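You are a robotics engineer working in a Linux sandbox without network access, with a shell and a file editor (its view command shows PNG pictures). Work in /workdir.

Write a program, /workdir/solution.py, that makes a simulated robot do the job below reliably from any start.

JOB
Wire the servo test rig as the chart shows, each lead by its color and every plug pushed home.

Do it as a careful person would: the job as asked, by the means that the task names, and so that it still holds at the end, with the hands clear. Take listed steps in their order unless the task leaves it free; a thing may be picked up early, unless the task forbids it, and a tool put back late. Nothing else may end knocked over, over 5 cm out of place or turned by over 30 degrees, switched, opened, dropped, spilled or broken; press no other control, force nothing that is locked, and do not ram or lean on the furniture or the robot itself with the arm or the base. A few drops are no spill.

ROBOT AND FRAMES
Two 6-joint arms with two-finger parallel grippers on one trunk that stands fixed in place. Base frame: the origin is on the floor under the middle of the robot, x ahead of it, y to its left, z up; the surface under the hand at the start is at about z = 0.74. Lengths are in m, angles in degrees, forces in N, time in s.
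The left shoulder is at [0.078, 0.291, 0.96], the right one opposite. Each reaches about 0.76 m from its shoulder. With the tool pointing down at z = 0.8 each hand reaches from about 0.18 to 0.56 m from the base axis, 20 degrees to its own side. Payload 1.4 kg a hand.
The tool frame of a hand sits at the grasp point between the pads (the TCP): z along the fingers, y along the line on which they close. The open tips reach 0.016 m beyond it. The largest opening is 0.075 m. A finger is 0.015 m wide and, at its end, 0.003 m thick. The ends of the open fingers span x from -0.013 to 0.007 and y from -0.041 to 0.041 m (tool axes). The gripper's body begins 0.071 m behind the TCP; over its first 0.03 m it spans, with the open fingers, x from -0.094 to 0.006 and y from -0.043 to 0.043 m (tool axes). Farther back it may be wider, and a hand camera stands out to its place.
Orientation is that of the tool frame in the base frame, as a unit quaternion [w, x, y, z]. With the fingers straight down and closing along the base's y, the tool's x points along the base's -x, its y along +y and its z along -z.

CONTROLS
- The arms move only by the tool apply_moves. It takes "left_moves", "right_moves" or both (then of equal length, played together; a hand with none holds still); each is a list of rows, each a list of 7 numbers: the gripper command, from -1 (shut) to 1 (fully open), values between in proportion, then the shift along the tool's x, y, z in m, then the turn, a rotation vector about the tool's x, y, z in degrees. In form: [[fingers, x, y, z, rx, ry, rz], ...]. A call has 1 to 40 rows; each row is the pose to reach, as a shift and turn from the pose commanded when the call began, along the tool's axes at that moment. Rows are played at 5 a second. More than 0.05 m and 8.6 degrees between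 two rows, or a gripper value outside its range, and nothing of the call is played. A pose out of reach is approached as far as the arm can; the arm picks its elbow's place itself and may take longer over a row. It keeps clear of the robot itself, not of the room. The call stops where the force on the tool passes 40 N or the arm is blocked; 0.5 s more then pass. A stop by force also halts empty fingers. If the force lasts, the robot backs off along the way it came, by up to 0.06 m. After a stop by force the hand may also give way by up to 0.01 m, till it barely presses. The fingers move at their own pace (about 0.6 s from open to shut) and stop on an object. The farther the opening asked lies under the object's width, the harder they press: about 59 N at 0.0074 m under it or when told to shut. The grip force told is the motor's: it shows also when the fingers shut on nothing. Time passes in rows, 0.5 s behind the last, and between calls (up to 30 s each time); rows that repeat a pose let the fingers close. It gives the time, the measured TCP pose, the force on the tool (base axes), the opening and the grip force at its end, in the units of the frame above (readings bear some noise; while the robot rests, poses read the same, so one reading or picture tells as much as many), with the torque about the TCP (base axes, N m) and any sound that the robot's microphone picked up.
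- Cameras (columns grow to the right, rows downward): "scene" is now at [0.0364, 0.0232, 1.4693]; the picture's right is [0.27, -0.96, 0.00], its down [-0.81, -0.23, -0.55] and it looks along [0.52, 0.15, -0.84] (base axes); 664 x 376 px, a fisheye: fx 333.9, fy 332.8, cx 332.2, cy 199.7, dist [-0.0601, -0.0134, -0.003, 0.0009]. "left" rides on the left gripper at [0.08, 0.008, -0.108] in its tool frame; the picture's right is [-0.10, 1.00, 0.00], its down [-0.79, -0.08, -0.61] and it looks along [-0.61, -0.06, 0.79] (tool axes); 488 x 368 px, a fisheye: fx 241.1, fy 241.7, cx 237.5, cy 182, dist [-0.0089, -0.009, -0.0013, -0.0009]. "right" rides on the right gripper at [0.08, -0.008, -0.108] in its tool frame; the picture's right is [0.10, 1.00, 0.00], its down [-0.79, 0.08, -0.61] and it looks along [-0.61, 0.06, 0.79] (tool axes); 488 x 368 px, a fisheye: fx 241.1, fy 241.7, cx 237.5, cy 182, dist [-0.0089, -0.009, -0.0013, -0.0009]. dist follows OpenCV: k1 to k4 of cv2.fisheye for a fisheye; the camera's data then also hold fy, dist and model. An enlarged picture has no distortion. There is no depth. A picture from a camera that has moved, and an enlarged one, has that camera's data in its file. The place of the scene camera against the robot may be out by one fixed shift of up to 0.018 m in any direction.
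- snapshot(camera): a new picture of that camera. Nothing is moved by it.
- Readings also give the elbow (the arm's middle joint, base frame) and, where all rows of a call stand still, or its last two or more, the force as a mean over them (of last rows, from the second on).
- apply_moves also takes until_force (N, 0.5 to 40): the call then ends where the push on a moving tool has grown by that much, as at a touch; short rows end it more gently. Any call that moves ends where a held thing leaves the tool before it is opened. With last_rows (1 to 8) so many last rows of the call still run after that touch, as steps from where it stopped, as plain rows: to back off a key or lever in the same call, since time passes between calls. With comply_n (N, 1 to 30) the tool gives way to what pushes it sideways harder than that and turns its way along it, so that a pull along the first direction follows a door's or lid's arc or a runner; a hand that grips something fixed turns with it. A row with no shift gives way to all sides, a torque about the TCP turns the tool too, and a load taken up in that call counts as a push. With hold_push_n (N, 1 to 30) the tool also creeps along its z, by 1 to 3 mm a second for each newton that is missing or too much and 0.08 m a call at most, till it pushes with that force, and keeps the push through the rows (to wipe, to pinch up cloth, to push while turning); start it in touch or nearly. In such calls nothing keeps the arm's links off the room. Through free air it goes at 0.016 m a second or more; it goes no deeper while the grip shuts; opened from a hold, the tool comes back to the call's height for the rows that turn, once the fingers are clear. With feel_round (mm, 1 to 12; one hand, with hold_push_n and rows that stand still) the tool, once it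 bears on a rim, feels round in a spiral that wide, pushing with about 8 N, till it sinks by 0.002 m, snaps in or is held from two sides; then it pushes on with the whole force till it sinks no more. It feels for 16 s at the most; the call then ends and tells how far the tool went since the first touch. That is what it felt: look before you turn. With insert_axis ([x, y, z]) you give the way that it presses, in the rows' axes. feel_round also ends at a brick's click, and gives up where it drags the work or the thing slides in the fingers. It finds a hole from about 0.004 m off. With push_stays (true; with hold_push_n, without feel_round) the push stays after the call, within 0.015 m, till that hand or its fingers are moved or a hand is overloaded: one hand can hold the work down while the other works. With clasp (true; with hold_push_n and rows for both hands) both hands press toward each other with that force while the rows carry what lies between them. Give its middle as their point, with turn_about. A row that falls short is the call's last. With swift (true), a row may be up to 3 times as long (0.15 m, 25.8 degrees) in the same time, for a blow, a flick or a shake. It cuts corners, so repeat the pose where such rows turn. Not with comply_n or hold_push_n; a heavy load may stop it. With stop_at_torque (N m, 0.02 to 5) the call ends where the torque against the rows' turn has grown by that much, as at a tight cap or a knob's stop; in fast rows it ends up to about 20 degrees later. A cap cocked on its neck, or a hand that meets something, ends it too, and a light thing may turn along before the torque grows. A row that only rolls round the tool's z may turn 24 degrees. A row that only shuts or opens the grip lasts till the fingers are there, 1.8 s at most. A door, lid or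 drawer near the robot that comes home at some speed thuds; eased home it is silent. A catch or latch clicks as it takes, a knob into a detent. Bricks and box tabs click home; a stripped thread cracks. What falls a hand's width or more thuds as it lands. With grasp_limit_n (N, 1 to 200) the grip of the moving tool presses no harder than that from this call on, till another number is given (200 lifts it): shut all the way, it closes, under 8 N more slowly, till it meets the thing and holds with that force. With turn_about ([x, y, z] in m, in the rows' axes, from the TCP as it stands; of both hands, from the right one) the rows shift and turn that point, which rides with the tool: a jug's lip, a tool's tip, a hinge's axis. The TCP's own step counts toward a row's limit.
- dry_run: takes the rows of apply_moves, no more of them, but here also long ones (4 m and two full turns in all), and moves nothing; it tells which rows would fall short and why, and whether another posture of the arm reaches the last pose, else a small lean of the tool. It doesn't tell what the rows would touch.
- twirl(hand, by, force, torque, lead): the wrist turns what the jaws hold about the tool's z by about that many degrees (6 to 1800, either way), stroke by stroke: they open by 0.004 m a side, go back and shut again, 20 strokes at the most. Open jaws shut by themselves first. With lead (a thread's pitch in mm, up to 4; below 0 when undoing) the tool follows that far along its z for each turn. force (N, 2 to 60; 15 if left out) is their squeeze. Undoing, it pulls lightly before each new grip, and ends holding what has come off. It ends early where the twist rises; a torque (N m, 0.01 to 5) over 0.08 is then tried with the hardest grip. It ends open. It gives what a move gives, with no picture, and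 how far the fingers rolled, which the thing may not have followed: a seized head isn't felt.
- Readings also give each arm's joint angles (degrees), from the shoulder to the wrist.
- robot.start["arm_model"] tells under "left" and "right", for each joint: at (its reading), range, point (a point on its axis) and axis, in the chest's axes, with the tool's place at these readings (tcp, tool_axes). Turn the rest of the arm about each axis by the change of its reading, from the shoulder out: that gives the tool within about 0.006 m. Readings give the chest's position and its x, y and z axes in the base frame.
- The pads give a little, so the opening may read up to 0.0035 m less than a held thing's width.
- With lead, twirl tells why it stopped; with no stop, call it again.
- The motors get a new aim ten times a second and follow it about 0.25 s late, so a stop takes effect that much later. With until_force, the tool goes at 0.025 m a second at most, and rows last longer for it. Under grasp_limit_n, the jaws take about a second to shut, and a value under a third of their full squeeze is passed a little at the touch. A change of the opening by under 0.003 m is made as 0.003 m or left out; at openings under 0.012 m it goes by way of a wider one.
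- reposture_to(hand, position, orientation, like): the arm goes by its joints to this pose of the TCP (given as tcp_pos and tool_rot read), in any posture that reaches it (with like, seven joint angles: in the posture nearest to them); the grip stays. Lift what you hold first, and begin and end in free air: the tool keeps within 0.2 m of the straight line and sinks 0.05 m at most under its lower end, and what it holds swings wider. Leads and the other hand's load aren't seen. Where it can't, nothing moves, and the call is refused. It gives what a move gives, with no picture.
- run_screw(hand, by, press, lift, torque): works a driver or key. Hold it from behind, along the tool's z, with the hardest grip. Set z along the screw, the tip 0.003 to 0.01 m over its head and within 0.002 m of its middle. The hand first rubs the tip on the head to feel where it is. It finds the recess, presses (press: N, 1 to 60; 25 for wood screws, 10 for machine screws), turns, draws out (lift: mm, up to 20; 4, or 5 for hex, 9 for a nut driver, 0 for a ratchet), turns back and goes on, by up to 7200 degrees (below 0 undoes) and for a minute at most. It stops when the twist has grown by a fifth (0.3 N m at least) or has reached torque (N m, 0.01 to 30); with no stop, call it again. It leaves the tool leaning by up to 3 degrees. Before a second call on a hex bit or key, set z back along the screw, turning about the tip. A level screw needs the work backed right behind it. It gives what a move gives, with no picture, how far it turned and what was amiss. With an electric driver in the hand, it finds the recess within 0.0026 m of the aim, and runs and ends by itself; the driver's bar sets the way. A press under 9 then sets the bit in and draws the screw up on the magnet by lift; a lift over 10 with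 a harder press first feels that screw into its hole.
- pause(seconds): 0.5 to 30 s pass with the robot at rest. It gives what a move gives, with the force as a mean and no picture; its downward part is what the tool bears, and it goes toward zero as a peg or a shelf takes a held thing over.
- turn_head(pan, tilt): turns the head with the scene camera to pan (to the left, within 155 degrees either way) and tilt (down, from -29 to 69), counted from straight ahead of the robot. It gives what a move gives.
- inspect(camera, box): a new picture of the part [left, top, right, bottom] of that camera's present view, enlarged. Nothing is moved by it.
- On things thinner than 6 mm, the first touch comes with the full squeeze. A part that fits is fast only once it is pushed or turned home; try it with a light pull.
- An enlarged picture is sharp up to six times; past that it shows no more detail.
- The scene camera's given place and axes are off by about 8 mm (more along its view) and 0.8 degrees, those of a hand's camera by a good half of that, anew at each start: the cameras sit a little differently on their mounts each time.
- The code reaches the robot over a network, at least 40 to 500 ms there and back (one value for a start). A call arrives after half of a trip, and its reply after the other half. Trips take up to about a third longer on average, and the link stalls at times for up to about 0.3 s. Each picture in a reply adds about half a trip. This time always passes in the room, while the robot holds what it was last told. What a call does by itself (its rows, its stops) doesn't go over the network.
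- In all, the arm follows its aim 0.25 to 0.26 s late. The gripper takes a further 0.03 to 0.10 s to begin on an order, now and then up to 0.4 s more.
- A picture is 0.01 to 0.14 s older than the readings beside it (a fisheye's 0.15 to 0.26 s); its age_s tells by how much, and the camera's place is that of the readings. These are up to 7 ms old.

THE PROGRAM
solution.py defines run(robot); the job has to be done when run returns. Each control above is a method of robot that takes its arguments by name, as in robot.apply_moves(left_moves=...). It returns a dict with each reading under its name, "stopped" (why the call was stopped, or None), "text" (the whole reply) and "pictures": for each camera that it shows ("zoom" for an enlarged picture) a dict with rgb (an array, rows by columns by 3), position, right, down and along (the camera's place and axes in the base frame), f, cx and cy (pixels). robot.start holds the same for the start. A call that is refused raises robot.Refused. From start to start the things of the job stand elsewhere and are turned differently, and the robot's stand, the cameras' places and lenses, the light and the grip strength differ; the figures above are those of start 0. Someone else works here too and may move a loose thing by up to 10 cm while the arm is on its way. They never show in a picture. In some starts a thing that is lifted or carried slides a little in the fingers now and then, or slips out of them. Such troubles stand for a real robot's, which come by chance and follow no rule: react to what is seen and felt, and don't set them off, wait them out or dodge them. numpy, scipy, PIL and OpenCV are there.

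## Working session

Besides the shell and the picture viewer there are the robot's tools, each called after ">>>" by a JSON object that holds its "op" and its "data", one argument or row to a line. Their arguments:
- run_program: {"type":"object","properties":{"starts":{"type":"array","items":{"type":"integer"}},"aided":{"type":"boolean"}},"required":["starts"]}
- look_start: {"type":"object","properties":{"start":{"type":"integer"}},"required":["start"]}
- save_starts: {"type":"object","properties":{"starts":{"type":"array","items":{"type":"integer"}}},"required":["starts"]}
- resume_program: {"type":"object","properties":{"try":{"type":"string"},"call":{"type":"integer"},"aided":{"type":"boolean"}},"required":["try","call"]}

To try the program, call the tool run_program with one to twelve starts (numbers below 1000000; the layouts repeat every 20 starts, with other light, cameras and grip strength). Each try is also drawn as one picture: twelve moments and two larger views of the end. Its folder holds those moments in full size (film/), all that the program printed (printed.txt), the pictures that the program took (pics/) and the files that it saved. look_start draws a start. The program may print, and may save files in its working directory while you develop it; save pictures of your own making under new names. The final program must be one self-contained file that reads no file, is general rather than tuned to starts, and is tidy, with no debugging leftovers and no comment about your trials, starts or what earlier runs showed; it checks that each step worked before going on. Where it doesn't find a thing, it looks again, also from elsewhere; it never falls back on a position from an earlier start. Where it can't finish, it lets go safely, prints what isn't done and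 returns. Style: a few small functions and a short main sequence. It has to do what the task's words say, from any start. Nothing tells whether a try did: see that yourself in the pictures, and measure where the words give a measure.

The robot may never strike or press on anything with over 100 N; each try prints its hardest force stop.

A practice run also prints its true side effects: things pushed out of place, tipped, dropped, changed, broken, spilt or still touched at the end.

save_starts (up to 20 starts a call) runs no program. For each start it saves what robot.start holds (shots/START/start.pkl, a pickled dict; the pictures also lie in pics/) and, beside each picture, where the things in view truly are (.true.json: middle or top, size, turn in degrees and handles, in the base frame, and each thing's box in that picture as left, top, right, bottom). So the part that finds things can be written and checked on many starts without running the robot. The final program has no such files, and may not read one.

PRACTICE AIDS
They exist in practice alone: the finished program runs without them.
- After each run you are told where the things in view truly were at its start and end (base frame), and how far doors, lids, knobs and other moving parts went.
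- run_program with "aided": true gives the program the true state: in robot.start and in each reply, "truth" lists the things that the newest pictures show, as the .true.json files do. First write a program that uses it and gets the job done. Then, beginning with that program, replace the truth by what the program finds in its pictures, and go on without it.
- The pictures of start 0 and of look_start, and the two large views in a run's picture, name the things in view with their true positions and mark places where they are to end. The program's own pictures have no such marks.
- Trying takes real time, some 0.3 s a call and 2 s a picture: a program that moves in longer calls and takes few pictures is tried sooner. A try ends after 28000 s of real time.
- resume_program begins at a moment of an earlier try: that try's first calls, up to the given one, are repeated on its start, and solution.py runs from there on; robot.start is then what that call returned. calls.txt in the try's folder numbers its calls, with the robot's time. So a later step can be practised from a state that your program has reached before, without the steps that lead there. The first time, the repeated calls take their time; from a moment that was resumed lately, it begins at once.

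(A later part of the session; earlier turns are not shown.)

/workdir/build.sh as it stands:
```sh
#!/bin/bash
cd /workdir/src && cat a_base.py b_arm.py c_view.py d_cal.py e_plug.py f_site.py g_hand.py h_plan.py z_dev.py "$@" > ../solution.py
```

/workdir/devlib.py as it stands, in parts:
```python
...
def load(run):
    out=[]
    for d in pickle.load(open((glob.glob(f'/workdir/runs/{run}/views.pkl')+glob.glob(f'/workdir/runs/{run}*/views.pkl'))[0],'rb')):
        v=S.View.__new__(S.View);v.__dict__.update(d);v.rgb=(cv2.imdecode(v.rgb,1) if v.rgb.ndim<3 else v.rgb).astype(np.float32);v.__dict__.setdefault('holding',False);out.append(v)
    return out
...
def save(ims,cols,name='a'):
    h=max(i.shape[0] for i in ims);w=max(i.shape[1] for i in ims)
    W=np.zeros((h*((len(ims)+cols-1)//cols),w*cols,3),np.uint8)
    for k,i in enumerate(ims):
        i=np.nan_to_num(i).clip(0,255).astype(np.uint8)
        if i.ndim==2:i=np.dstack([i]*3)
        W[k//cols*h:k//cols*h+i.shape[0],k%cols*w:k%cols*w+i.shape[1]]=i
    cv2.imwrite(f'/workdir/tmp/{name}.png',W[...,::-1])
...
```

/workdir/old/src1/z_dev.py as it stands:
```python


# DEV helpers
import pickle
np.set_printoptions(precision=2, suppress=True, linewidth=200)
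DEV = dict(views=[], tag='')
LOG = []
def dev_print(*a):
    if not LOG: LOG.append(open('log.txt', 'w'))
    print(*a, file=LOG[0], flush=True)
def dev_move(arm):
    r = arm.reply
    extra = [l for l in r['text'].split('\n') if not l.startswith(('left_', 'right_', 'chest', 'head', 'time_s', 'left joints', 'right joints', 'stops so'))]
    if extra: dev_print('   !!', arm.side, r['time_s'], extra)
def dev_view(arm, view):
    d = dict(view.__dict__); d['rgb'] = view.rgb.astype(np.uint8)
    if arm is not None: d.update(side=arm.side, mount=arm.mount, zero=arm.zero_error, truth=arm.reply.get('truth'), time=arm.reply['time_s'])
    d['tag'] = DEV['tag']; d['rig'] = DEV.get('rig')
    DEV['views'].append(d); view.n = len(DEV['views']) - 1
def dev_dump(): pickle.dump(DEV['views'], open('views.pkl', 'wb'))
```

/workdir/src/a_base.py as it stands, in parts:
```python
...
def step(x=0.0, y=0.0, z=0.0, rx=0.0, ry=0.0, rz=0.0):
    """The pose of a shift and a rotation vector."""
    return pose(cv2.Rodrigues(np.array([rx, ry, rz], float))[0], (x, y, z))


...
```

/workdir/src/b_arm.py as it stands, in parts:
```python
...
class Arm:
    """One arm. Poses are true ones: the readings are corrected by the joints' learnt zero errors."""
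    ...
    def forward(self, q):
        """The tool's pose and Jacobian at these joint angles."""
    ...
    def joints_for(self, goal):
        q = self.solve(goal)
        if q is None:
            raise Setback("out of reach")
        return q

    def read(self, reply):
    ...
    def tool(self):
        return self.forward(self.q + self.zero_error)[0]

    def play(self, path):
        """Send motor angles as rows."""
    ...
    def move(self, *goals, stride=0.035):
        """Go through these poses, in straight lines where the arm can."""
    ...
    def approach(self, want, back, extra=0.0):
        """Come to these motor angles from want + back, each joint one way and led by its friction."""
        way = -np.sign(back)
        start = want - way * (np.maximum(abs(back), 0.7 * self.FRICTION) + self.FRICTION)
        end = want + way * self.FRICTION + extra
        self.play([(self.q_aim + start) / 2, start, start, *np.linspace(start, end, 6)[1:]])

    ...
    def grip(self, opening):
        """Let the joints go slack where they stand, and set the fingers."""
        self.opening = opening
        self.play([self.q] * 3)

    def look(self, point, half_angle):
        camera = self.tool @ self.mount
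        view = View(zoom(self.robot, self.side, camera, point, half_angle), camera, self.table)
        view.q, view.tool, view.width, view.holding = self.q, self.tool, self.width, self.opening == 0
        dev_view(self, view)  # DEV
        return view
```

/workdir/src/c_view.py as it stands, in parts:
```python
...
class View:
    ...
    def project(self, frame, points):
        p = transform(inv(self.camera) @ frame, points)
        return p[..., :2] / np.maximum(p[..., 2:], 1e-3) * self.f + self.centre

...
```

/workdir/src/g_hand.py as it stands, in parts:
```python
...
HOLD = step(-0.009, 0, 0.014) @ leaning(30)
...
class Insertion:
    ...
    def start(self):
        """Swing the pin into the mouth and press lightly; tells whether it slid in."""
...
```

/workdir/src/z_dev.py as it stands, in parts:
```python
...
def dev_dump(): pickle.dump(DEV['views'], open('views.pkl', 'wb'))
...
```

```bash
cd /workdir && cat src/g_hand.py src/h_plan.py src/z_dev.py
```

```text
# ---------------------------------------------------------------- handling plugs

# The tool in a plug's frame. To plug it in, the tool leans so that the slanting fingers clear the devices.
HOLD = step(-0.009, 0, 0.014) @ leaning(30)
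UPRIGHT_HOLD = step(-0.003, 0, 0.0135) @ leaning(8)
HOLDS = [HOLD, UPRIGHT_HOLD, step(rz=np.pi) @ HOLD, step(rz=np.pi) @ UPRIGHT_HOLD]
PAD_GIVE = 0.001


def unrolled(plug):
    return step(*plug[:3, 3], rz=heading(plug)) @ step(ry=-np.arcsin(plug[2, 0]))


def pick(arm, plug, hold):
    """Take hold of a loose plug; gives the tool's pose in its frame."""
    colour, place = plug.colour, plug.pose
    arm.opening = BODY_WIDTH[colour] + 0.018
    hovers = [step(z=0.05) @ place @ hold @ step(ry=lean) for lean in (0.35, 0.17, 0)]
    hover = next(pose for pose in hovers[2 * (hold[2, 2] < -0.95):] if arm.reaches(pose))
    arm.move(step(z=0.1) @ hover, hover)
    place = find_plug(arm.look(place[:3, 3], 24), colour, place, 0.03, 24)
    arm.move(step(z=0.03) @ unrolled(place) @ hold)
    extra = 0
    for height in (0.007, 0, 0, 0):
        goal = step(z=height) @ unrolled(place) @ hold
        want = arm.joints_for(goal)
        arm.approach(want, arm.joints_for(step(z=0.025) @ goal) - want, extra)
        extra += np.clip(0.7 * (want - arm.q), -0.01, 0.01)
        dev_print('   down', np.degrees(want - arm.q))  # DEV
        place = find_plug(arm.look(place[:3, 3], 16), colour, place, 0.008, 6)
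        miss = as_step(inv(unrolled(place)) @ arm.tool @ inv(hold))
        dev_print('   pick miss', miss * U)  # DEV
        if height == 0 and np.all(abs(miss) < (0.003, 0.003, 0.002, 0.1, 0.1, 0.1)):
            break
    else:
        raise Setback(f"the fingers do not get round the {colour} plug")
    arm.grip(0)
    dev_print('   width', arm.width); dev_truth(arm, colour, arm.tool @ inv(hold))  # DEV
    if abs(arm.width + PAD_GIVE - BODY_WIDTH[colour]) > 0.0012:
        raise Setback(f"the {colour} plug does not sit right in the fingers")
    return step(miss[0], 0, miss[2], ry=miss[4]) @ hold


def carry(site, arm, hold, goal, height):
    """Take the held plug to a pose along the row of devices, so high that its cable clears the others."""
    def aloft(plug):
        place = site.rig @ step(np.clip(site.local(plug)[0], -0.16, -0.11), site.local(plug)[1])
        return step(*place[:2, 3], TABLE_Z + height, rz=arm.bearing(place)) @ leaning(20 + 120 * height)

    path = [step(z=0.03) @ arm.tool, aloft(arm.tool), aloft(goal), step(z=0.03) @ goal @ hold, goal @ hold]
    arm.move(*path, stride=0.025)


def let_go(arm):
    arm.grip(min(arm.width + 0.011, FULL_OPENING))
    arm.move(step(z=0.04) @ arm.tool @ step(z=-0.01), stride=0.015)
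    arm.move(step(z=0.1) @ arm.tool @ step(ry=-0.2))
    arm.park()


def set_down(site, arm, hold, spot, height):
    carry(site, arm, hold, step(z=0.008) @ spot, height)
    arm.move(spot @ hold, stride=0.004)
    dev_print('   set down', as_step(inv(spot) @ arm.tool @ inv(hold)) * U)  # DEV


class Insertion:
    """A held plug on its way into a socket."""
    SWING = np.radians(1.5)          # the last millimetres are a swing of the wrist alone

    def __init__(self, arm, colour, hold, rig, socket):
        self.arm, self.colour, self.hold, self.rig, self.socket = arm, colour, hold, rig, socket
        self.tip = step(x=BODY_LENGTH / 2 + PIN_LENGTH[colour])
        self.extra = 0

    @property
    def mouth(self):
        return self.rig @ step(y=SOCKET_Y[self.socket])

    def tool_at(self, offset):
        """The tool's pose that puts the pin's tip at this offset from the socket's mouth."""
        return self.mouth @ step(*offset) @ inv(self.tip) @ self.hold

    def offset(self, q):
        """The pin's tip from the socket's mouth at these motor angles."""
        return (inv(self.mouth) @ self.arm.forward(q + self.arm.zero_error)[0] @ inv(self.hold) @ self.tip)[:3, 3]

    def look(self):
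        """Find socket and plug anew, both in one picture."""
        view = self.arm.look(transform(self.arm.tool @ inv(self.hold), (0.012, 0, 0)), 23)
        self.hold = find_hold(view, self.colour, self.hold)
        body = lattice(np.eye(4), (1, 1, 1), 2) * (0.018, 0.01, 0.008)
        solids = [transform(inv(self.hold), body + (x, 0, 0)) for x in (0, PIN_LENGTH[self.colour] - 0.002)]
        solids[1] = transform(inv(self.hold) @ self.tip, body * (0.1, 0.65, 0.55))
        hidden = view.outline(view.tool, finger_solids(view.width) + [np.concatenate(solids)])
        rig, count = fit_rig(view, self.rig, (0.002, 0.004), (0.003, 0.002, 0.001, 0.001), cv2.dilate(hidden, np.ones((9, 9))))
        self.rig = rig if count >= 5 else self.rig
        dev_print('   hold', as_step(self.hold @ inv(HOLD)) * U, 'tip', self.offset(self.arm.q) * 1000); dev_rig(view, self.rig)  # DEV

    def touch(self):
        """The motor angles at which the wrist's swing brings the pin to the plate."""
        swing = self.SWING * np.eye(6)[Arm.WRIST]
        near, far = self.offset(self.arm.q - swing)[0], self.offset(self.arm.q)[0]
        return self.arm.q + swing * far / (near - far)

    def line_up(self):
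        """Stand so that the swing will meet the hole."""
        arm = self.arm
        for count in range(12):
            want = arm.joints_for(self.tool_at((0, 0, 0)))
            back = arm.joints_for(self.tool_at((-0.02, 0, 0))) - want
            want[Arm.WRIST] += self.SWING
            back[Arm.WRIST] = self.SWING
            arm.approach(want, back, self.extra)
            self.extra += np.clip(want - arm.q, -0.01, 0.01) / (1.5 + count / 2)
            room = (1, 0.0006, 0.0009) * np.array(1 + count / 8)
            dev_print('   line', np.degrees(want - arm.q), 'hit', self.offset(self.touch())[1:] * 1000)  # DEV
            if count == 0 or np.all(abs(self.offset(self.touch())) < room):
                self.look()
                dev_print('   seen hit', self.offset(self.touch())[1:] * 1000)  # DEV
                if np.all(abs(self.offset(self.touch())) < room):
                    return
        raise Setback(f"the {self.colour} plug does not line up")

    def pressing(self, offset, force):
        """Motor aims with which the soft joints press the pin straight in."""
        q = self.arm.joints_for(self.tool_at(offset))
        tool, jac = self.arm.forward(q + self.arm.zero_error)
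        push, lever = force * self.rig[:3, 0], transform(self.mouth, offset) - tool[:3, 3]
        way = np.sign(self.arm.joints_for(self.tool_at(np.add(offset, (0.002, 0, 0)))) - q)
        return q + jac.T @ np.r_[push, np.cross(lever, push)] / Arm.STIFFNESS + 0.7 * way * Arm.FRICTION

    def start(self):
        """Swing the pin into the mouth and press lightly; tells whether it slid in."""
        arm, touch = self.arm, self.touch()
        _, y, z = self.offset(touch)
        swing = arm.q_aim + (touch - arm.q) * 1.3
        ramp = [(0.001, 2), (0.002, 4), (0.003, 6), (0.004, 8), (0.005, 10), (0.006, 12), (0.007, 12), (0.007, 12), (0.005, 6), (0.003, 1)]
        arm.play([(arm.q_aim + swing) / 2, swing, swing] + [self.pressing((x, y, z), force) for x, force in ramp])
        dev_print('   started, by readings', self.offset(arm.q) * 1000, arm.heard); dev_truth(arm, self.colour, arm.tool @ inv(self.hold))  # DEV
        self.look()
        depth = self.offset(arm.q)[0]
        if depth < 0.004:
            ray = (inv(self.hold) @ self.arm.mount)[:3, 3]        # a pin on the plate shows its true distance
            self.hold = step(*ray / ray[0] * np.clip(depth, -0.002, 0.002)) @ self.hold
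        return depth >= 0.004

    def press_home(self):
        """Press till the plug snaps in; tells whether it did."""
        arm, pin = self.arm, PIN_LENGTH[self.colour]
        for most in (26, 32):
            if not arm.heard:
                x, y, z = self.offset(arm.q)
                ramp = [(np.interp(f, (4, most), (x, pin + 0.002)), f) for f in np.linspace(4, most, 7)]
                ramp += [ramp[-1], (pin, 0.6 * most), (pin, 0.3 * most), (pin, 2)]
                arm.play([self.pressing((x, y, z), force) for x, force in ramp])
                dev_print('   pressed', most, self.offset(arm.q) * 1000, arm.heard); dev_truth(arm, self.colour, arm.tool @ inv(self.hold))  # DEV
        self.look()
        return bool(arm.heard) or self.offset(arm.q)[0] > pin - 0.0005


def plug_in(site, arm, colour, hold, socket, height):
    job = Insertion(arm, colour, hold, site.rig, socket)
    carry(site, arm, np.eye(4), job.tool_at((-0.03, 0, 0.005)), height)
    seen = sight_rig(arm.look(arm.tool[:3, 3], 36), site.rig, 0.01)
    job.rig = site.rig if seen is None else seen
    job.look()
    for _ in range(5):
        job.line_up()
        arm.heard = ""
        if job.start() and job.press_home():
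            site.wired.add(socket)
            return
    raise Setback(f"the {colour} plug does not go in")


# ---------------------------------------------------------------- what to do next

def in_front(y, x, colour):
    """Whether a plug here would end up under this lead once it is wired."""
    ends = SOCKET_Y[list(CHART[colour])]
    return x > -0.23 and ends.min() - 0.04 < y < ends.max() + 0.04


def in_the_way(site, colour):
    return [plug for plug in site.loose if plug.colour != colour and in_front(*site.local(plug.pose)[::-1], colour)]


def grips(site, plug):
    """The arms and holds that can take this plug, the best first."""
    arms = sorted(site.arms, key=lambda arm: abs(arm.bearing(plug)))
    return [(arm, hold) for hold in HOLDS for arm in arms if arm.reaches(plug @ hold, step(z=0.055) @ plug @ hold)]


def trouble(site, plug):
    """A cost for a plug that is crowded, hard to make out, or has failed before."""
    room = site.room(plug.pose, set(CHART) - {plug.colour})
    return 50 * max(0.02 - room, 0) + 2 * (1 - plug.score) + 0.5 * site.setbacks[plug.colour]


def free_spots(site, plug, wanted):
    """Places to lay this plug, the best first: near the wanted one, on bare table, in no lead's way."""
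    waiting = [colour for colour in CHART if colour != plug.colour and not site.wired >= set(CHART[colour])]
    others = [other.pose for other in site.loose if other is not plug]
    spots = []
    for x in np.arange(-0.18, -0.05, 0.02):
        for y in np.arange(-0.54, 0.541, 0.02):
            spot = site.rig @ step(x, y, LYING_Z - SOCKET_Z)
            cost = norm(np.subtract((x, y), wanted)) + 10 * max(0.035 - site.room(spot, CHART), 0)
            cost += 0.2 * any(in_front(y, x, colour) for colour in waiting)
            if all(norm(spot[:3, 3] - other[:3, 3]) > 0.05 for other in others):
                spots.append((cost, spot))
    return [spot for _, spot in sorted(spots, key=lambda entry: entry[0])]


def lift_for(site, plug, goal):
    """How high to carry a plug: high if its partner has to trail behind, else only clear of the cables."""
    if site.wired & set(CHART[plug.colour]):
        return 0.1
    near = [other for other in site.loose if other is not plug and other.colour == plug.colour
            and norm(other.pose[:3, 3] - goal[:3, 3]) < 0.25]
    return 0.12 if near else 0.25


def transfer(site, plug, wanted, takers):
    """Lay a plug near the wanted place, so that one of the takers can pick it up for plugging in."""
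    ways = grips(site, plug.pose)
    ends = [site.rig @ step(y=SOCKET_Y[socket]) for socket in site.wired & set(CHART[plug.colour])]
    spots = [spot for spot in free_spots(site, plug, wanted) if all(norm(spot[:3, 3] - end[:3, 3]) < 0.3 for end in ends)]
    for turn in (0, 0.6, -0.6, 1.2, -1.2):
        for spot in spots[:150]:
            spot = spot @ step(rz=turn)
            if not any(arm.reaches(spot @ HOLD, step(z=0.055) @ spot @ HOLD) for arm in takers):
                continue
            for arm, hold in ways:
                if arm.reaches(spot @ hold, step(z=0.04) @ spot @ hold):
                    dev_print('TRANSFER', plug.colour, site.local(plug.pose) * 1000, '->', site.local(spot) * 1000, turn, arm.side, [h is hold for h in HOLDS].index(True))  # DEV
                    site.busy = arm
                    set_down(site, arm, pick(arm, plug, hold), spot, lift_for(site, plug, spot))
                    return
    raise Setback(f"no hand can move the {plug.colour} plug")


def put_aside(site, plug):
    """Move a plug towards the nearer end of the table, leaving room for its partner."""
    x, y = site.local(plug.pose)
    inner = min(site.local(other.pose)[1] * np.sign(y) for other in site.loose if other.colour == plug.colour)
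    transfer(site, plug, (-0.11, np.sign(y) * min(0.44 + abs(y) - inner, 0.52)), site.arms)


def wire(site, colour):
    """Bring one plug of this lead into its socket, or to where the socket's arm can take it."""
    sockets = [socket for socket in CHART[colour] if socket not in site.wired]
    plugs = sorted((plug for plug in site.loose if plug.colour == colour), key=lambda plug: -site.local(plug.pose)[1])
    way = np.sign(SOCKET_Y[sockets].mean() - np.mean([site.local(plug.pose)[1] for plug in plugs]))
    plug, socket = min(zip(plugs, sockets), key=lambda pair: trouble(site, pair[0]) - 0.2 * way * np.sign(
        SOCKET_Y[pair[1]] - SOCKET_Y[sockets].mean()))
    home = site.rig @ step(-BODY_LENGTH / 2, SOCKET_Y[socket])
    takers = sorted((arm for arm in site.arms if arm.reaches(step(x=0.012) @ home @ HOLD)),
                    key=lambda arm: abs(arm.bearing(home)))
    for arm in takers:
        if any(other is arm and hold is HOLD for other, hold in grips(site, plug.pose)):
            dev_print('WIRE', colour, site.local(plug.pose) * 1000, '->', socket, arm.side, 'bearing', round(np.degrees(arm.bearing(home))))  # DEV
            site.busy = arm
            plug_in(site, arm, colour, pick(arm, plug, HOLD), socket, lift_for(site, plug, home))
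            return
    transfer(site, plug, (-0.12, SOCKET_Y[socket]), takers)


def effort(site, colour):
    """A cost for going on with this lead."""
    cost = min(trouble(site, plug) for plug in site.loose if plug.colour == colour)
    cost += sum(1 + 8 * max(0.44 - abs(site.local(plug.pose)[1]), 0) + trouble(site, plug) for plug in in_the_way(site, colour))
    return cost - 3 * len(site.wired & set(CHART[colour]))


def take_a_step(site):
    """Wire the lead that is least in need of clearing, or clear a plug out of its way."""
    colour = min({plug.colour for plug in site.loose}, key=lambda colour: effort(site, colour))
    blocking = max(in_the_way(site, colour), key=lambda plug: abs(site.local(plug.pose)[1]), default=None)
    site.busy = None
    try:
        if blocking is not None and site.setbacks[blocking.colour] < 3:
            colour = blocking.colour
            put_aside(site, blocking)
        else:
            wire(site, colour)
    except Setback as setback:
        print(f"{colour}: {setback}")
        dev_print('SETBACK', colour, setback)  # DEV
        site.setbacks[colour] += 1
    if site.busy is not None:
        let_go(site.busy)


def run(robot):
    site = Site(robot)
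    for _ in range(40):
        if len(site.wired) == len(SOCKET_Y):
            break
        dev_step(site)  # DEV
        site.survey(site.scene_views())
        if not site.loose:
            site.survey(site.hand_views())
        if not site.loose:
            break
        take_a_step(site)
        if sum(site.setbacks.values()) > 5: break  # DEV
    print("wired:", sorted(site.wired))


# DEV helpers
import pickle, time
np.set_printoptions(precision=2, suppress=True, linewidth=200)
DEV = dict(views=[], tag='')
LOG = []
U = np.array([1000, 1000, 1000, 57.3, 57.3, 57.3])
def dev_print(*a):
    if not LOG: LOG.append(open('log.txt', 'w'))
    print(*a, file=LOG[0], flush=True)
def dev_move(arm):
    r = arm.reply
    extra = [l for l in r['text'].split('\n') if not l.startswith(('left_', 'right_', 'chest', 'head', 'time_s', 'left joints', 'right joints', 'stops so'))]
    if extra: dev_print('   !!', arm.side, r['time_s'], extra)
    DEV['time'] = r['time_s']
def dev_view(arm, view):
    view.n = len(DEV['views'])
    d = dict(view.__dict__); d['rgb'] = cv2.imencode('.jpg', view.rgb.astype(np.uint8), [cv2.IMWRITE_JPEG_QUALITY, 98, cv2.IMWRITE_JPEG_SAMPLING_FACTOR, cv2.IMWRITE_JPEG_SAMPLING_FACTOR_444])[1]
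    if arm is not None: d.update(side=arm.side, mount=arm.mount, zero=arm.zero_error, truth=arm.reply.get('truth'))
    d['tag'] = DEV['tag']; d['rig'] = DEV.get('rig'); d['time'] = DEV.get('time')
    DEV['views'].append(d)
def dev_plug(view, colour, plug, kind, score, share):
    dev_print('   %s #%d %s score %.2f share %.2f' % (kind, view.n, colour, score, share), plug[:3, 3] * 1000, as_step(step(rz=-heading(plug)) @ plug)[3:5] * 57.3, '%.1f' % np.degrees(heading(plug)))
    if view.n < len(DEV['views']): DEV['views'][view.n].update(plug=plug, colour=colour, kind=kind, dev=view.dev)
def dev_rig(view, rig):
    if view.n < len(DEV['views']): DEV['views'][view.n].update(seen=rig)
def dev_truth(arm, colour, plug):
    ts = [t for t in arm.reply.get('truth') or [] if t['name'] == colour + ' plug']
    if ts:
        t = min(ts, key=lambda t: norm(plug[:3, 3] - t['centre']))
        dev_print('   truth', np.array(t['centre']) * 1000, t['yaw'] + 90, t['tilt'], 'believed', transform(plug, ((PIN_LENGTH[colour] - SLEEVE_LENGTH) / 2, 0, 0)) * 1000)
def dev_step(site):
    dev_print('STEP t', DEV.get('time'), 'view', len(DEV['views']), 'wired', sorted(site.wired))
def dev_dump(): pickle.dump(DEV['views'], open('views.pkl', 'wb'))
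_run = run
def run(robot):
    try:
        _run(robot)
    finally:
        dev_print('END t', DEV.get('time'))
        dev_dump()
```

```bash
cd /workdir && cat devlib.py src/x_res.py
```

```text
import pickle,sys,cv2,numpy as np,glob
sys.path.insert(0,'/workdir')
import solution as S
from solution import *
np.set_printoptions(precision=2,suppress=True,linewidth=200)
def load(run):
    out=[]
    for d in pickle.load(open((glob.glob(f'/workdir/runs/{run}/views.pkl')+glob.glob(f'/workdir/runs/{run}*/views.pkl'))[0],'rb')):
        v=S.View.__new__(S.View);v.__dict__.update(d);v.rgb=(cv2.imdecode(v.rgb,1) if v.rgb.ndim<3 else v.rgb).astype(np.float32);v.__dict__.setdefault('holding',False);out.append(v)
    return out
class Fake:
    def __init__(s,k): s.start=pickle.load(open(f'/workdir/shots/{k}/start.pkl','rb'))
def save(ims,cols,name='a'):
    h=max(i.shape[0] for i in ims);w=max(i.shape[1] for i in ims)
    W=np.zeros((h*((len(ims)+cols-1)//cols),w*cols,3),np.uint8)
    for k,i in enumerate(ims):
        i=np.nan_to_num(i).clip(0,255).astype(np.uint8)
        if i.ndim==2:i=np.dstack([i]*3)
        W[k//cols*h:k//cols*h+i.shape[0],k%cols*w:k%cols*w+i.shape[1]]=i
    cv2.imwrite(f'/workdir/tmp/{name}.png',W[...,::-1])
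S.dev_print=lambda *a:None
def overlay(v,plug,colour,size=300,half=None):
    im=np.ascontiguousarray((255*(v.rgb/255)**0.7).astype(np.uint8))
    c=v.project(plug,[(-0.004,0,0)])[0]; h=half or 0.032*v.f/norm(plug[:3,3]-v.camera[:3,3])
    s=size/(2*h); M=np.array([[s,0,size/2-s*c[0]],[0,s,size/2-s*c[1]]])
    im=cv2.warpAffine(im,M,(size,size))
    p,a,r,o=plug_outline(v,plug,colour)
    for uv in v.project(plug,p+o*r[:,None]): cv2.circle(im,tuple(int(t) for t in (M@[*uv,1])*16),20,(255,0,255),-1,cv2.LINE_AA,4)
    if hasattr(v,'dev') and len(v.dev['found']):
        for uv in v.project(np.eye(4),v.dev['found']): cv2.circle(im,tuple(int(t) for t in (M@[*uv,1])*16),12,(0,255,255),-1,cv2.LINE_AA,4)
    return im[::-1,::-1] if hasattr(v,'side') else im
def table_colour0(V,side):
    v=[v for v in V if getattr(v,'side',None)==side][0]
    return np.median(v.rgb[:150].reshape(-1,3),axis=0)
def truth_plug(v,colour):
    ts=[t for t in v.truth if t['name']==colour+' plug']
    t=min(ts,key=lambda t:norm(v.tool[:2,3]-t['centre'][:2]))
    return step(*t['centre'],rz=np.radians(t['yaw']+90))@step(x=(SLEEVE_LENGTH-PIN_LENGTH[colour])/2)
def shifts2(r,s):
    x,y=grid(np.arange(-r,r+1e-9,s),np.arange(-r,r+1e-9,s)); return np.c_[x.ravel(),y.ravel(),0*x.ravel()]
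def show(run,ids,cols=6,size=300,half=None):
    V=load(run); ims=[]
    for i in ids:
        v=V[i]
        if hasattr(v,'plug'):
            src=v.rgb
            if hasattr(v,'seen'):
                src=v.rgb.copy()
                for uv in v.project(v.seen,EDGES[0]):
                    if 0<=uv[0]<src.shape[1] and 0<=uv[1]<src.shape[0]: src[int(uv[1]+.5)-0:int(uv[1]+.5)+1,int(uv[0]+.5):int(uv[0]+.5)+1]=(255,0,0)
            keep=v.rgb; v.rgb=src; im=overlay(v,v.plug,v.colour,size,half).copy(); v.rgb=keep
        else:
            im=cv2.resize((255*(v.rgb/255)**0.7).astype(np.uint8),(size,size),interpolation=cv2.INTER_AREA)
            if hasattr(v,'side'): im=im[::-1,::-1].copy()
        cv2.putText(im,str(i),(3,14),0,0.5,(0,255,255),1); ims.append(im)
    save(ims,cols)

def resumed(robot, k):
    now = robot.start
    robot.start = pickle.load(open('/workdir/shots/%d/start.pkl' % k, 'rb'))
    arms = [Arm(robot, s) for s in ('left', 'right')]
    for a in arms:
        a.read(now); a.q_aim = a.q
    return arms


def st(arm, note):
    p = arm.tool[:3, 3]
    t = min([t for t in arm.reply.get('truth', []) if 'plug' in t['name']] or [dict(centre=[0,0,0], tilt=0, yaw=0)], key=lambda t: norm(p - t['centre']))
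    print(note, 't', arm.reply['time_s'], 'tool', p * 1000, 'lag', np.degrees(arm.q_aim - arm.q).round(1), 'F', arm.force.round(1) if hasattr(arm, 'force') else arm.reply[arm.side + '_force'], t['centre'], t['tilt'], t['yaw'], (arm.reply['stopped'] or '')[:60], arm.heard)


def run(robot):
    L, R = resumed(robot, 1)
    arm = min((L, R), key=lambda a: a.tool[2, 3])
    arm.opening = 0; arm.heard = ''
    arm.look(arm.tool[:3, 3], 15); st(arm, 'start')
    t0 = arm.tool
    def aim(x, f):
        q = arm.joints_for(step(x=x) @ t0)
        t, jac = arm.forward(q)
        return q + jac.T @ np.r_[f, 0, 0, np.cross((0.035, 0, -0.014), (f, 0, 0))] / arm.STIFFNESS
    for most in (14, 18, 22, 25, 28, 31, 34):
        fs = list(np.linspace(0, most, 5)[1:])
        try:
            arm.play([aim(0.005 * f / most, f) for f in fs + [most]] + [aim(0.003, f) for f in fs[-2::-1] + [0]])
        except Setback: pass
        st(arm, 'press %d' % most)
        arm.play([arm.q] * 2); st(arm, '   slack')
        if arm.heard: break
    arm.look(arm.tool[:3, 3], 15)
    arm.grip(0.027); st(arm, 'open')
    arm.move(step(x=-0.01, z=0.03) @ arm.tool); arm.look(t0[:3, 3], 15); st(arm, 'up')
    dev_dump()
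```

View /workdir/tmp/a.png

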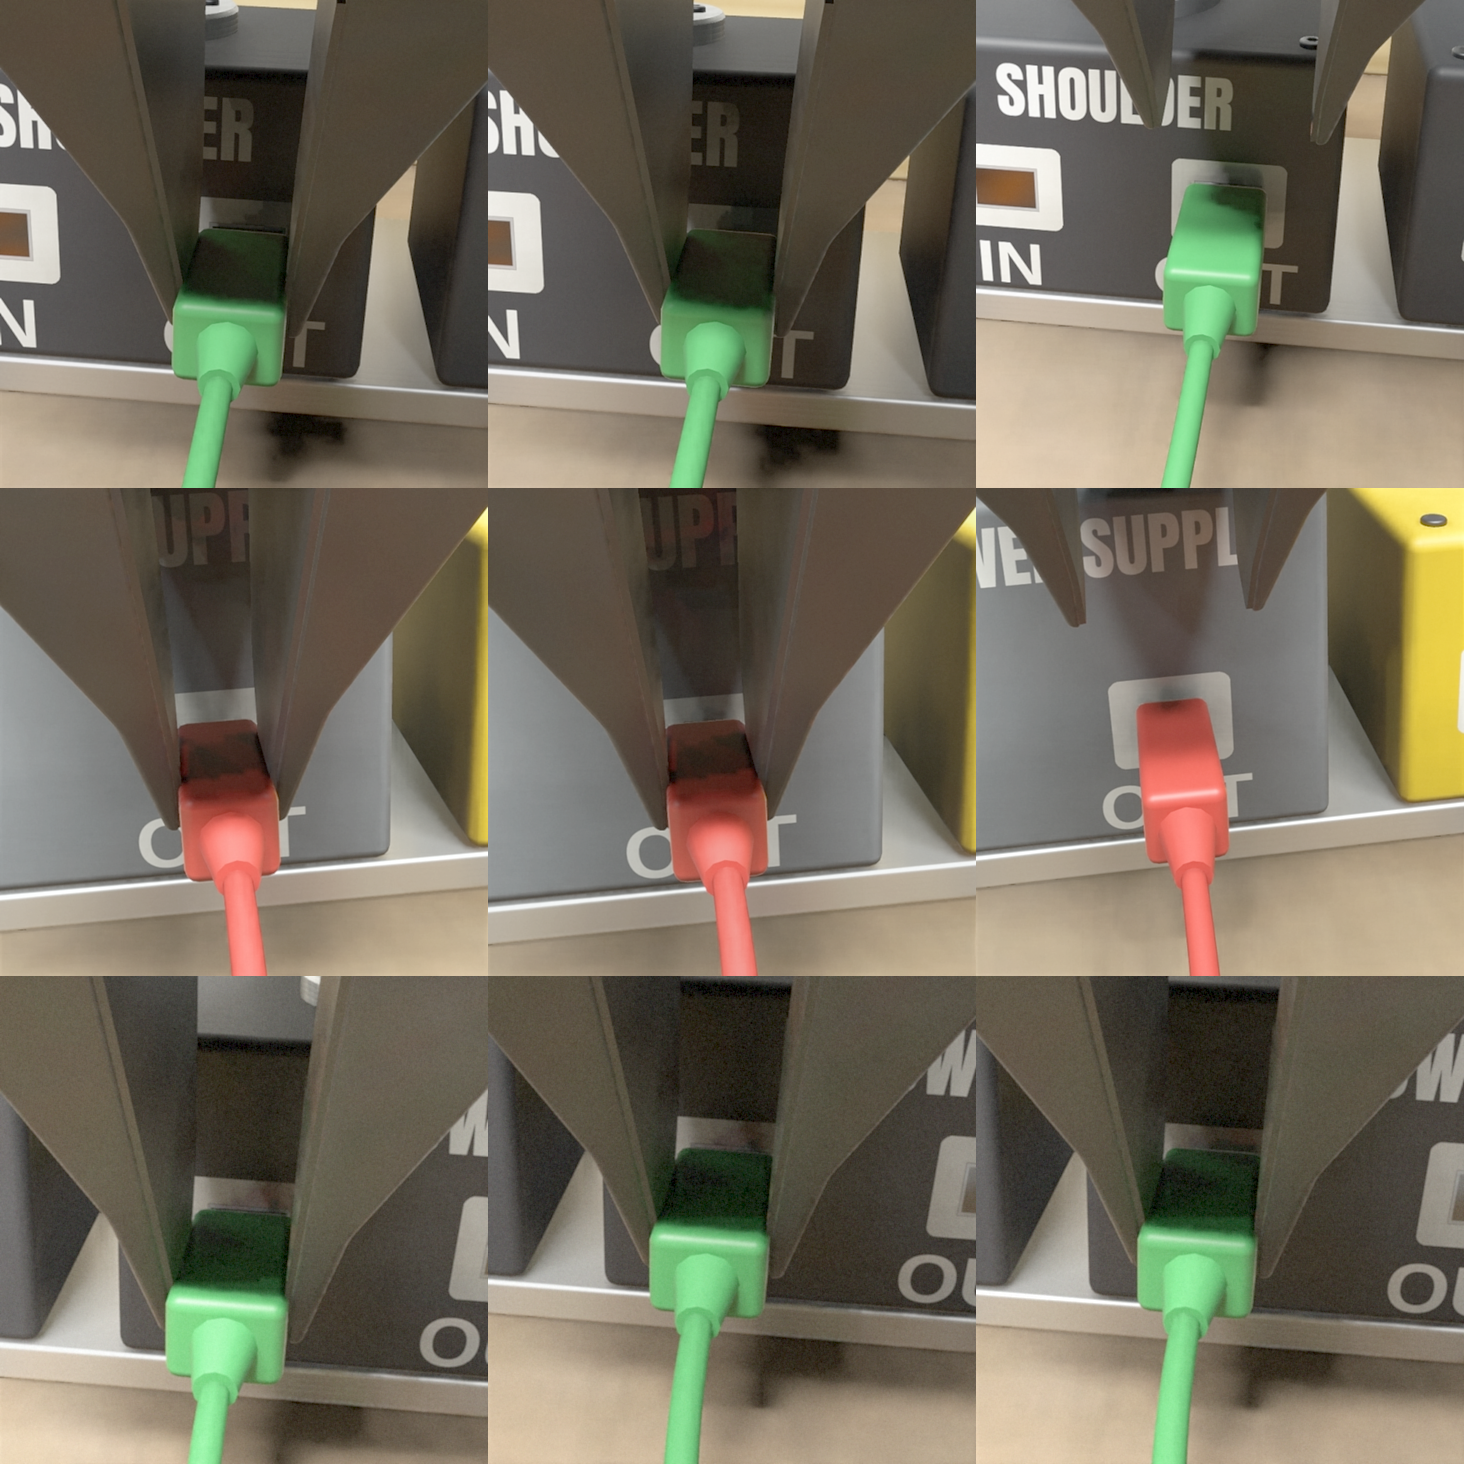

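View /workdir/start0/pics/000_scene.png

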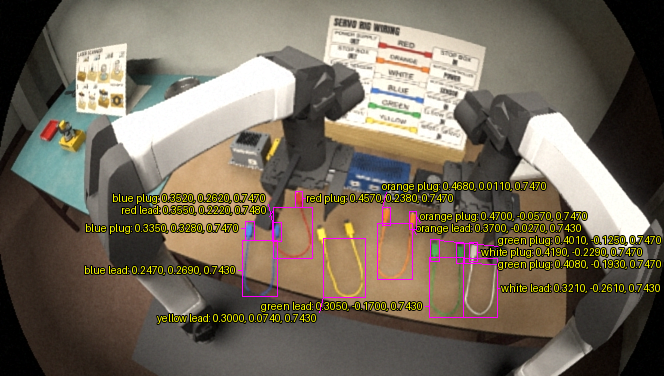

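```bash
cd /workdir && ls runs runs/014* runs/011* | head -80; cat shots/1/pics/*scene*.true.json | python3 -c "
import json,sys
d=json.load(sys.stdin)
for t in (d if isinstance(d,list) else d.get('things',d)): print(t)
" | cut -c1-260; nproc; free -g
```

```text
runs:
002_start1
003_start0
004_start0
005_start0
006_start0
007_start0
008_start0
009_start0
010_start0
011_start0
012_start0
013_start1
013_start10
013_start2
013_start3
013_start4
013_start5
013_start6
013_start7
013_start8
013_start9
014_start0
014_start1
015_start1
016_start1

runs/011_start0:
calls.txt
film
film.png
log.txt
pics
printed.txt
solution.py

runs/014_start0:
calls.txt
film
film.png
log.txt
pics
printed.txt
solution.py
views.pkl

runs/014_start1:
calls.txt
film
film.png
log.txt
pics
printed.txt
solution.py
views.pkl
{'name': 'red lead', 'centre': [0.363, 0.274, 0.743], 'corners': [[0.305, 0.259, 0.742], [0.433, 0.229, 0.747], [0.443, 0.296, 0.747], [0.312, 0.304, 0.742]], 'top_z': 0.747, 'box': [276, 228, 326, 278]}
{'name': 'red plug', 'centre': [0.465, 0.293, 0.747], 'size': [0.014, 0.014, 0.05], 'yaw': -99.0, 'tilt': 90, 'foot_top_z': [0.74, 0.754], 'box': [302, 215, 314, 229]}
{'name': 'red plug', 'centre': [0.455, 0.225, 0.747], 'size': [0.014, 0.014, 0.05], 'yaw': -98.0, 'tilt': 90, 'foot_top_z': [0.74, 0.754], 'box': [325, 226, 335, 240]}
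{'name': 'orange lead', 'centre': [0.362, -0.099, 0.743], 'corners': [[0.303, -0.105, 0.742], [0.428, -0.149, 0.747], [0.443, -0.083, 0.747], [0.312, -0.064, 0.742]], 'top_z': 0.747, 'box': [416, 276, 465, 332]}
{'name': 'orange plug', 'centre': [0.465, -0.088, 0.747], 'size': [0.014, 0.014, 0.05], 'yaw': -103.0, 'tilt': 90, 'foot_top_z': [0.74, 0.754], 'box': [440, 262, 449, 278]}
{'name': 'orange plug', 'centre': [0.451, -0.154, 0.747], 'size': [0.014, 0.014, 0.05], 'yaw': -103.0, 'tilt': 90, 'foot_top_z': [0.74, 0.754], 'box': [461, 275, 472, 290]}
{'name': 'white lead', 'centre': [0.281, -0.359, 0.743], 'corners': [[0.23, -0.339, 0.742], [0.233, -0.388, 0.742], [0.361, -0.382, 0.747], [0.351, -0.315, 0.747]], 'top_z': 0.747, 'box': [497, 328, 539, 390]}
{'name': 'white plug', 'centre': [0.373, -0.312, 0.747], 'size': [0.017, 0.014, 0.049], 'yaw': -82.0, 'tilt': 90, 'foot_top_z': [0.74, 0.754], 'box': [506, 315, 518, 335]}
{'name': 'white plug', 'centre': [0.383, -0.379, 0.747], 'size': [0.017, 0.014, 0.049], 'yaw': -82.0, 'tilt': 90, 'foot_top_z': [0.74, 0.754], 'box': [527, 317, 538, 337]}
{'name': 'blue lead', 'centre': [0.256, 0.339, 0.743], 'corners': [[0.199, 0.323, 0.742], [0.327, 0.296, 0.747], [0.335, 0.364, 0.747], [0.202, 0.364, 0.742]], 'top_z': 0.747, 'box': [234, 249, 284, 304]}
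{'name': 'blue plug', 'centre': [0.36, 0.361, 0.747], 'size': [0.017, 0.014, 0.053], 'yaw': -97.0, 'tilt': 90, 'foot_top_z': [0.74, 0.754], 'box': [261, 235, 275, 251]}
{'name': 'blue plug', 'centre': [0.351, 0.293, 0.747], 'size': [0.017, 0.014, 0.053], 'yaw': -97.0, 'tilt': 90, 'foot_top_z': [0.74, 0.754], 'box': [282, 246, 297, 264]}
{'name': 'green lead', 'centre': [0.358, -0.271, 0.743], 'corners': [[0.307, -0.25, 0.742], [0.305, -0.296, 0.742], [0.442, -0.29, 0.747], [0.423, -0.224, 0.747]], 'top_z': 0.747, 'box': [479, 296, 514, 355]}
{'name': 'green plug', 'centre': [0.446, -0.217, 0.747], 'size': [0.017, 0.014, 0.053], 'yaw': -73.0, 'tilt': 90, 'foot_top_z': [0.74, 0.754], 'box': [482, 281, 492, 302]}
{'name': 'green plug', 'centre': [0.466, -0.282, 0.747], 'size': [0.017, 0.014, 0.053], 'yaw': -73.0, 'tilt': 90, 'foot_top_z': [0.74, 0.754], 'box': [504, 281, 514, 301]}
{'name': 'yellow lead', 'centre': [0.31, 0.06, 0.743], 'corners': [[0.251, 0.074, 0.742], [0.258, 0.033, 0.742], [0.391, 0.038, 0.747], [0.38, 0.106, 0.747]], 'top_z': 0.747, 'box': [352, 273, 390, 331]}
2
               total        used        free      shared  buff/cache   available
Mem:               3           0           3           0           0           3
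Swap:              0           0           0
```

```bash
cd /workdir && cat > src/x_res.py <<'EOF'

def resumed(robot, k):
    now = robot.start
    robot.start = pickle.load(open('/workdir/shots/%d/start.pkl' % k, 'rb'))
    arms = [Arm(robot, s) for s in ('left', 'right')]
    for a in arms:
        a.read(now); a.q_aim = a.q
    return arms


def st(arm, note):
    p = arm.tool[:3, 3]
    t = min([t for t in arm.reply.get('truth', []) if 'plug' in t['name']] or [dict(centre=[0,0,0], tilt=0, yaw=0)], key=lambda t: norm(p - t['centre']))
    print(note, 'tool', (p * 1000).round(1), 'lean %.1f' % np.degrees(np.arcsin(arm.tool[0, 2])), 'w', arm.width, t['centre'], t['tilt'], t['yaw'], (arm.reply['stopped'] or '')[:50], arm.heard)


def run(robot):
    L, R = resumed(robot, 1)
    arm = min((L, R), key=lambda a: a.tool[2, 3])
    arm.opening = 0; arm.heard = ''
    arm.grip(0)
    arm.look(arm.tool[:3, 3], 15); st(arm, 'start')
    t0 = arm.tool
    arm.grip(arm.width + 0.012); st(arm, 'open')
    goal = step(x=-0.007) @ t0
    extra = 0
    for k in range(6):
        want = arm.joints_for(goal)
        arm.approach(want, arm.joints_for(step(x=-0.015, z=0.015) @ goal) - want, extra)
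        extra += np.clip(0.7 * (want - arm.q), -0.01, 0.01)
        miss = (arm.tool[:3, 3] - goal[:3, 3]) * 1000
        if abs(miss).max() < 1.5: break
    print('tries', k, miss)
    arm.grip(0); st(arm, 'shut')
    arm.look(arm.tool[:3, 3], 15)
    t0 = arm.tool
    def aim(x, f):
        q = arm.joints_for(step(x=x) @ t0)
        t, jac = arm.forward(q)
        return q + jac.T @ np.r_[f, 0, 0, np.cross((0.04, 0, -0.014), (f, 0, 0))] / arm.STIFFNESS
    for most in (14, 18, 22, 25, 28, 31, 34):
        fs = list(np.linspace(0, most, 5)[1:])
        try:
            arm.play([aim(0.005 * f / most, f) for f in fs + [most]] + [aim(0.003, f) for f in fs[-2::-1] + [0]])
        except Setback: pass
        st(arm, 'press %d' % most)
        arm.play([arm.q] * 2)
        if arm.heard: break
    arm.look(arm.tool[:3, 3], 15)
    arm.grip(0.027); st(arm, 'open')
    arm.move(step(x=-0.01, z=0.03) @ arm.tool); arm.look(t0[:3, 3], 15); st(arm, 'up')
    dev_dump()
EOF
./build.sh x_res.py
```

```text
(no output)
```

>>> {"op": "resume_program", "data": {
  "try": "014_start1",
  "call": 66,
  "aided": true
}}

```text
start 1: the program ran to its end; ended at 179 s after 18 calls; force stops 0; side effects: none; picture: runs/017_start1/film.png
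truly, at the start (base frame, m): red lead middle [0.363, 0.274, 0.743]; red plug middle [0.465, 0.293, 0.747], turned -99.0 degrees; red plug middle [0.455, 0.225, 0.747], turned -98.0 degrees; orange lead middle [0.362, -0.099, 0.743]; orange plug middle [0.465, -0.088, 0.747], turned -103.0 degrees; orange plug middle [0.451, -0.154, 0.747], turned -103.0 degrees; white lead middle [0.281, -0.359, 0.743]; white plug middle [0.373, -0.312, 0.747], turned -82.0 degrees; white plug middle [0.383, -0.379, 0.747], turned -82.0 degrees; blue lead middle [0.256, 0.339, 0.743]; blue plug middle [0.36, 0.361, 0.747], turned -97.0 degrees; blue plug middle [0.351, 0.293, 0.747], turned -97.0 degrees; green lead middle [0.358, -0.271, 0.743]; green plug middle [0.446, -0.217, 0.747], turned -73.0 degrees; green plug middle [0.466, -0.282, 0.747], turned -73.0 degrees; yellow lead middle [0.31, 0.06, 0.743]
truly, at the end (base frame, m): red lead middle [0.363, 0.274, 0.743]; red plug middle [0.465, 0.293, 0.747], turned -99.0 degrees; red plug middle [0.455, 0.225, 0.747], turned -98.0 degrees; orange lead middle [0.314, -0.426, 0.745]; orange plug middle [0.373, -0.303, 0.748], turned -39.0 degrees; white lead middle [0.283, -0.362, 0.743]; white plug middle [0.378, -0.33, 0.747], turned -89.0 degrees; white plug middle [0.383, -0.379, 0.747], turned -82.0 degrees; blue lead middle [0.256, 0.339, 0.743]; blue plug middle [0.36, 0.361, 0.747], turned -97.0 degrees; blue plug middle [0.351, 0.293, 0.747], turned -97.0 degrees; green lead middle [0.395, -0.194, 0.751]; green plug middle [0.506, -0.164, 0.775], turned -90.0 degrees; green plug middle [0.469, -0.279, 0.747], turned -106.0 degrees; yellow lead middle [0.31, 0.06, 0.743]; yellow plug middle [0.404, 0.109, 0.747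], turned -81.0 degrees
start tool [ 498.1 -162.   789.7] lean 30.7 w 0.0158 [0.501, -0.164, 0.776] 91 -90.0  
open tool [ 498.1 -162.   789.7] lean 30.7 w 0.0279 [0.501, -0.164, 0.776] 91 -90.0  
tries 2 [-0.7  0.4  0.7]
shut tool [ 491.2 -161.3  790.9] lean 31.0 w 0.0161 [0.501, -0.164, 0.775] 92 -91.0  
press 14 tool [ 493.1 -161.9  791.1] lean 30.7 w 0.0161 [0.502, -0.164, 0.775] 91 -91.0  
press 18 tool [ 493.3 -161.6  791.2] lean 30.7 w 0.0161 [0.502, -0.164, 0.775] 91 -91.0  
press 22 tool [ 497.  -161.1  791.2] lean 31.4 w 0.0158 [0.506, -0.164, 0.775] 92 -91.0  heard: snap
open tool [ 496.1 -161.9  791.4] lean 31.0 w 0.0268 [0.506, -0.164, 0.775] 92 -90.0  heard: snap
up tool [ 490.  -162.6  822.2] lean 31.0 w 0.0268 [0.506, -0.164, 0.775] 92 -90.0  heard: snap
```

```bash
cd /workdir && ./build.sh
python3 - <<'EOF'
from devlib import *
ims=[]
for run,ids in (('014_start0',[17,18,19,20,22,26]),('014_start1',[23,24,25,70,71,72])):
    V=load(run)
    for i in ids:
        v=V[i]
        print(run,i,v.rgb.shape,v.f,getattr(v,'kind',None),v.holding)
        c=v.project(v.tool,[(0,0,0.012)])[0]; h=0.026*v.f/0.135; size=330
        s=size/(2*h); M=np.array([[s,0,size/2-s*c[0]],[0,s,size/2-s*c[1]]])
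        ims.append(cv2.warpAffine((255*(v.rgb/255)**0.7).astype(np.uint8),M,(size,size))[::-1,::-1])
save(ims,4)
EOF
```

```text
014_start0 17 (488, 488, 3) 270.3 None True
014_start0 18 (488, 488, 3) 534.2 hold True
014_start0 19 (488, 488, 3) 532.5 hold True
014_start0 20 (488, 488, 3) 529.3 hold True
014_start0 22 (488, 488, 3) 530.3 hold True
014_start0 26 (488, 488, 3) 515.1 hold True
014_start1 23 (488, 488, 3) 809.3 find False
014_start1 24 (488, 488, 3) 269.5 None True
014_start1 25 (488, 488, 3) 528.7 hold True
014_start1 70 (488, 488, 3) 268.5 None True
014_start1 71 (488, 488, 3) 529.6 hold True
014_start1 72 (488, 488, 3) 525.9 hold True
```

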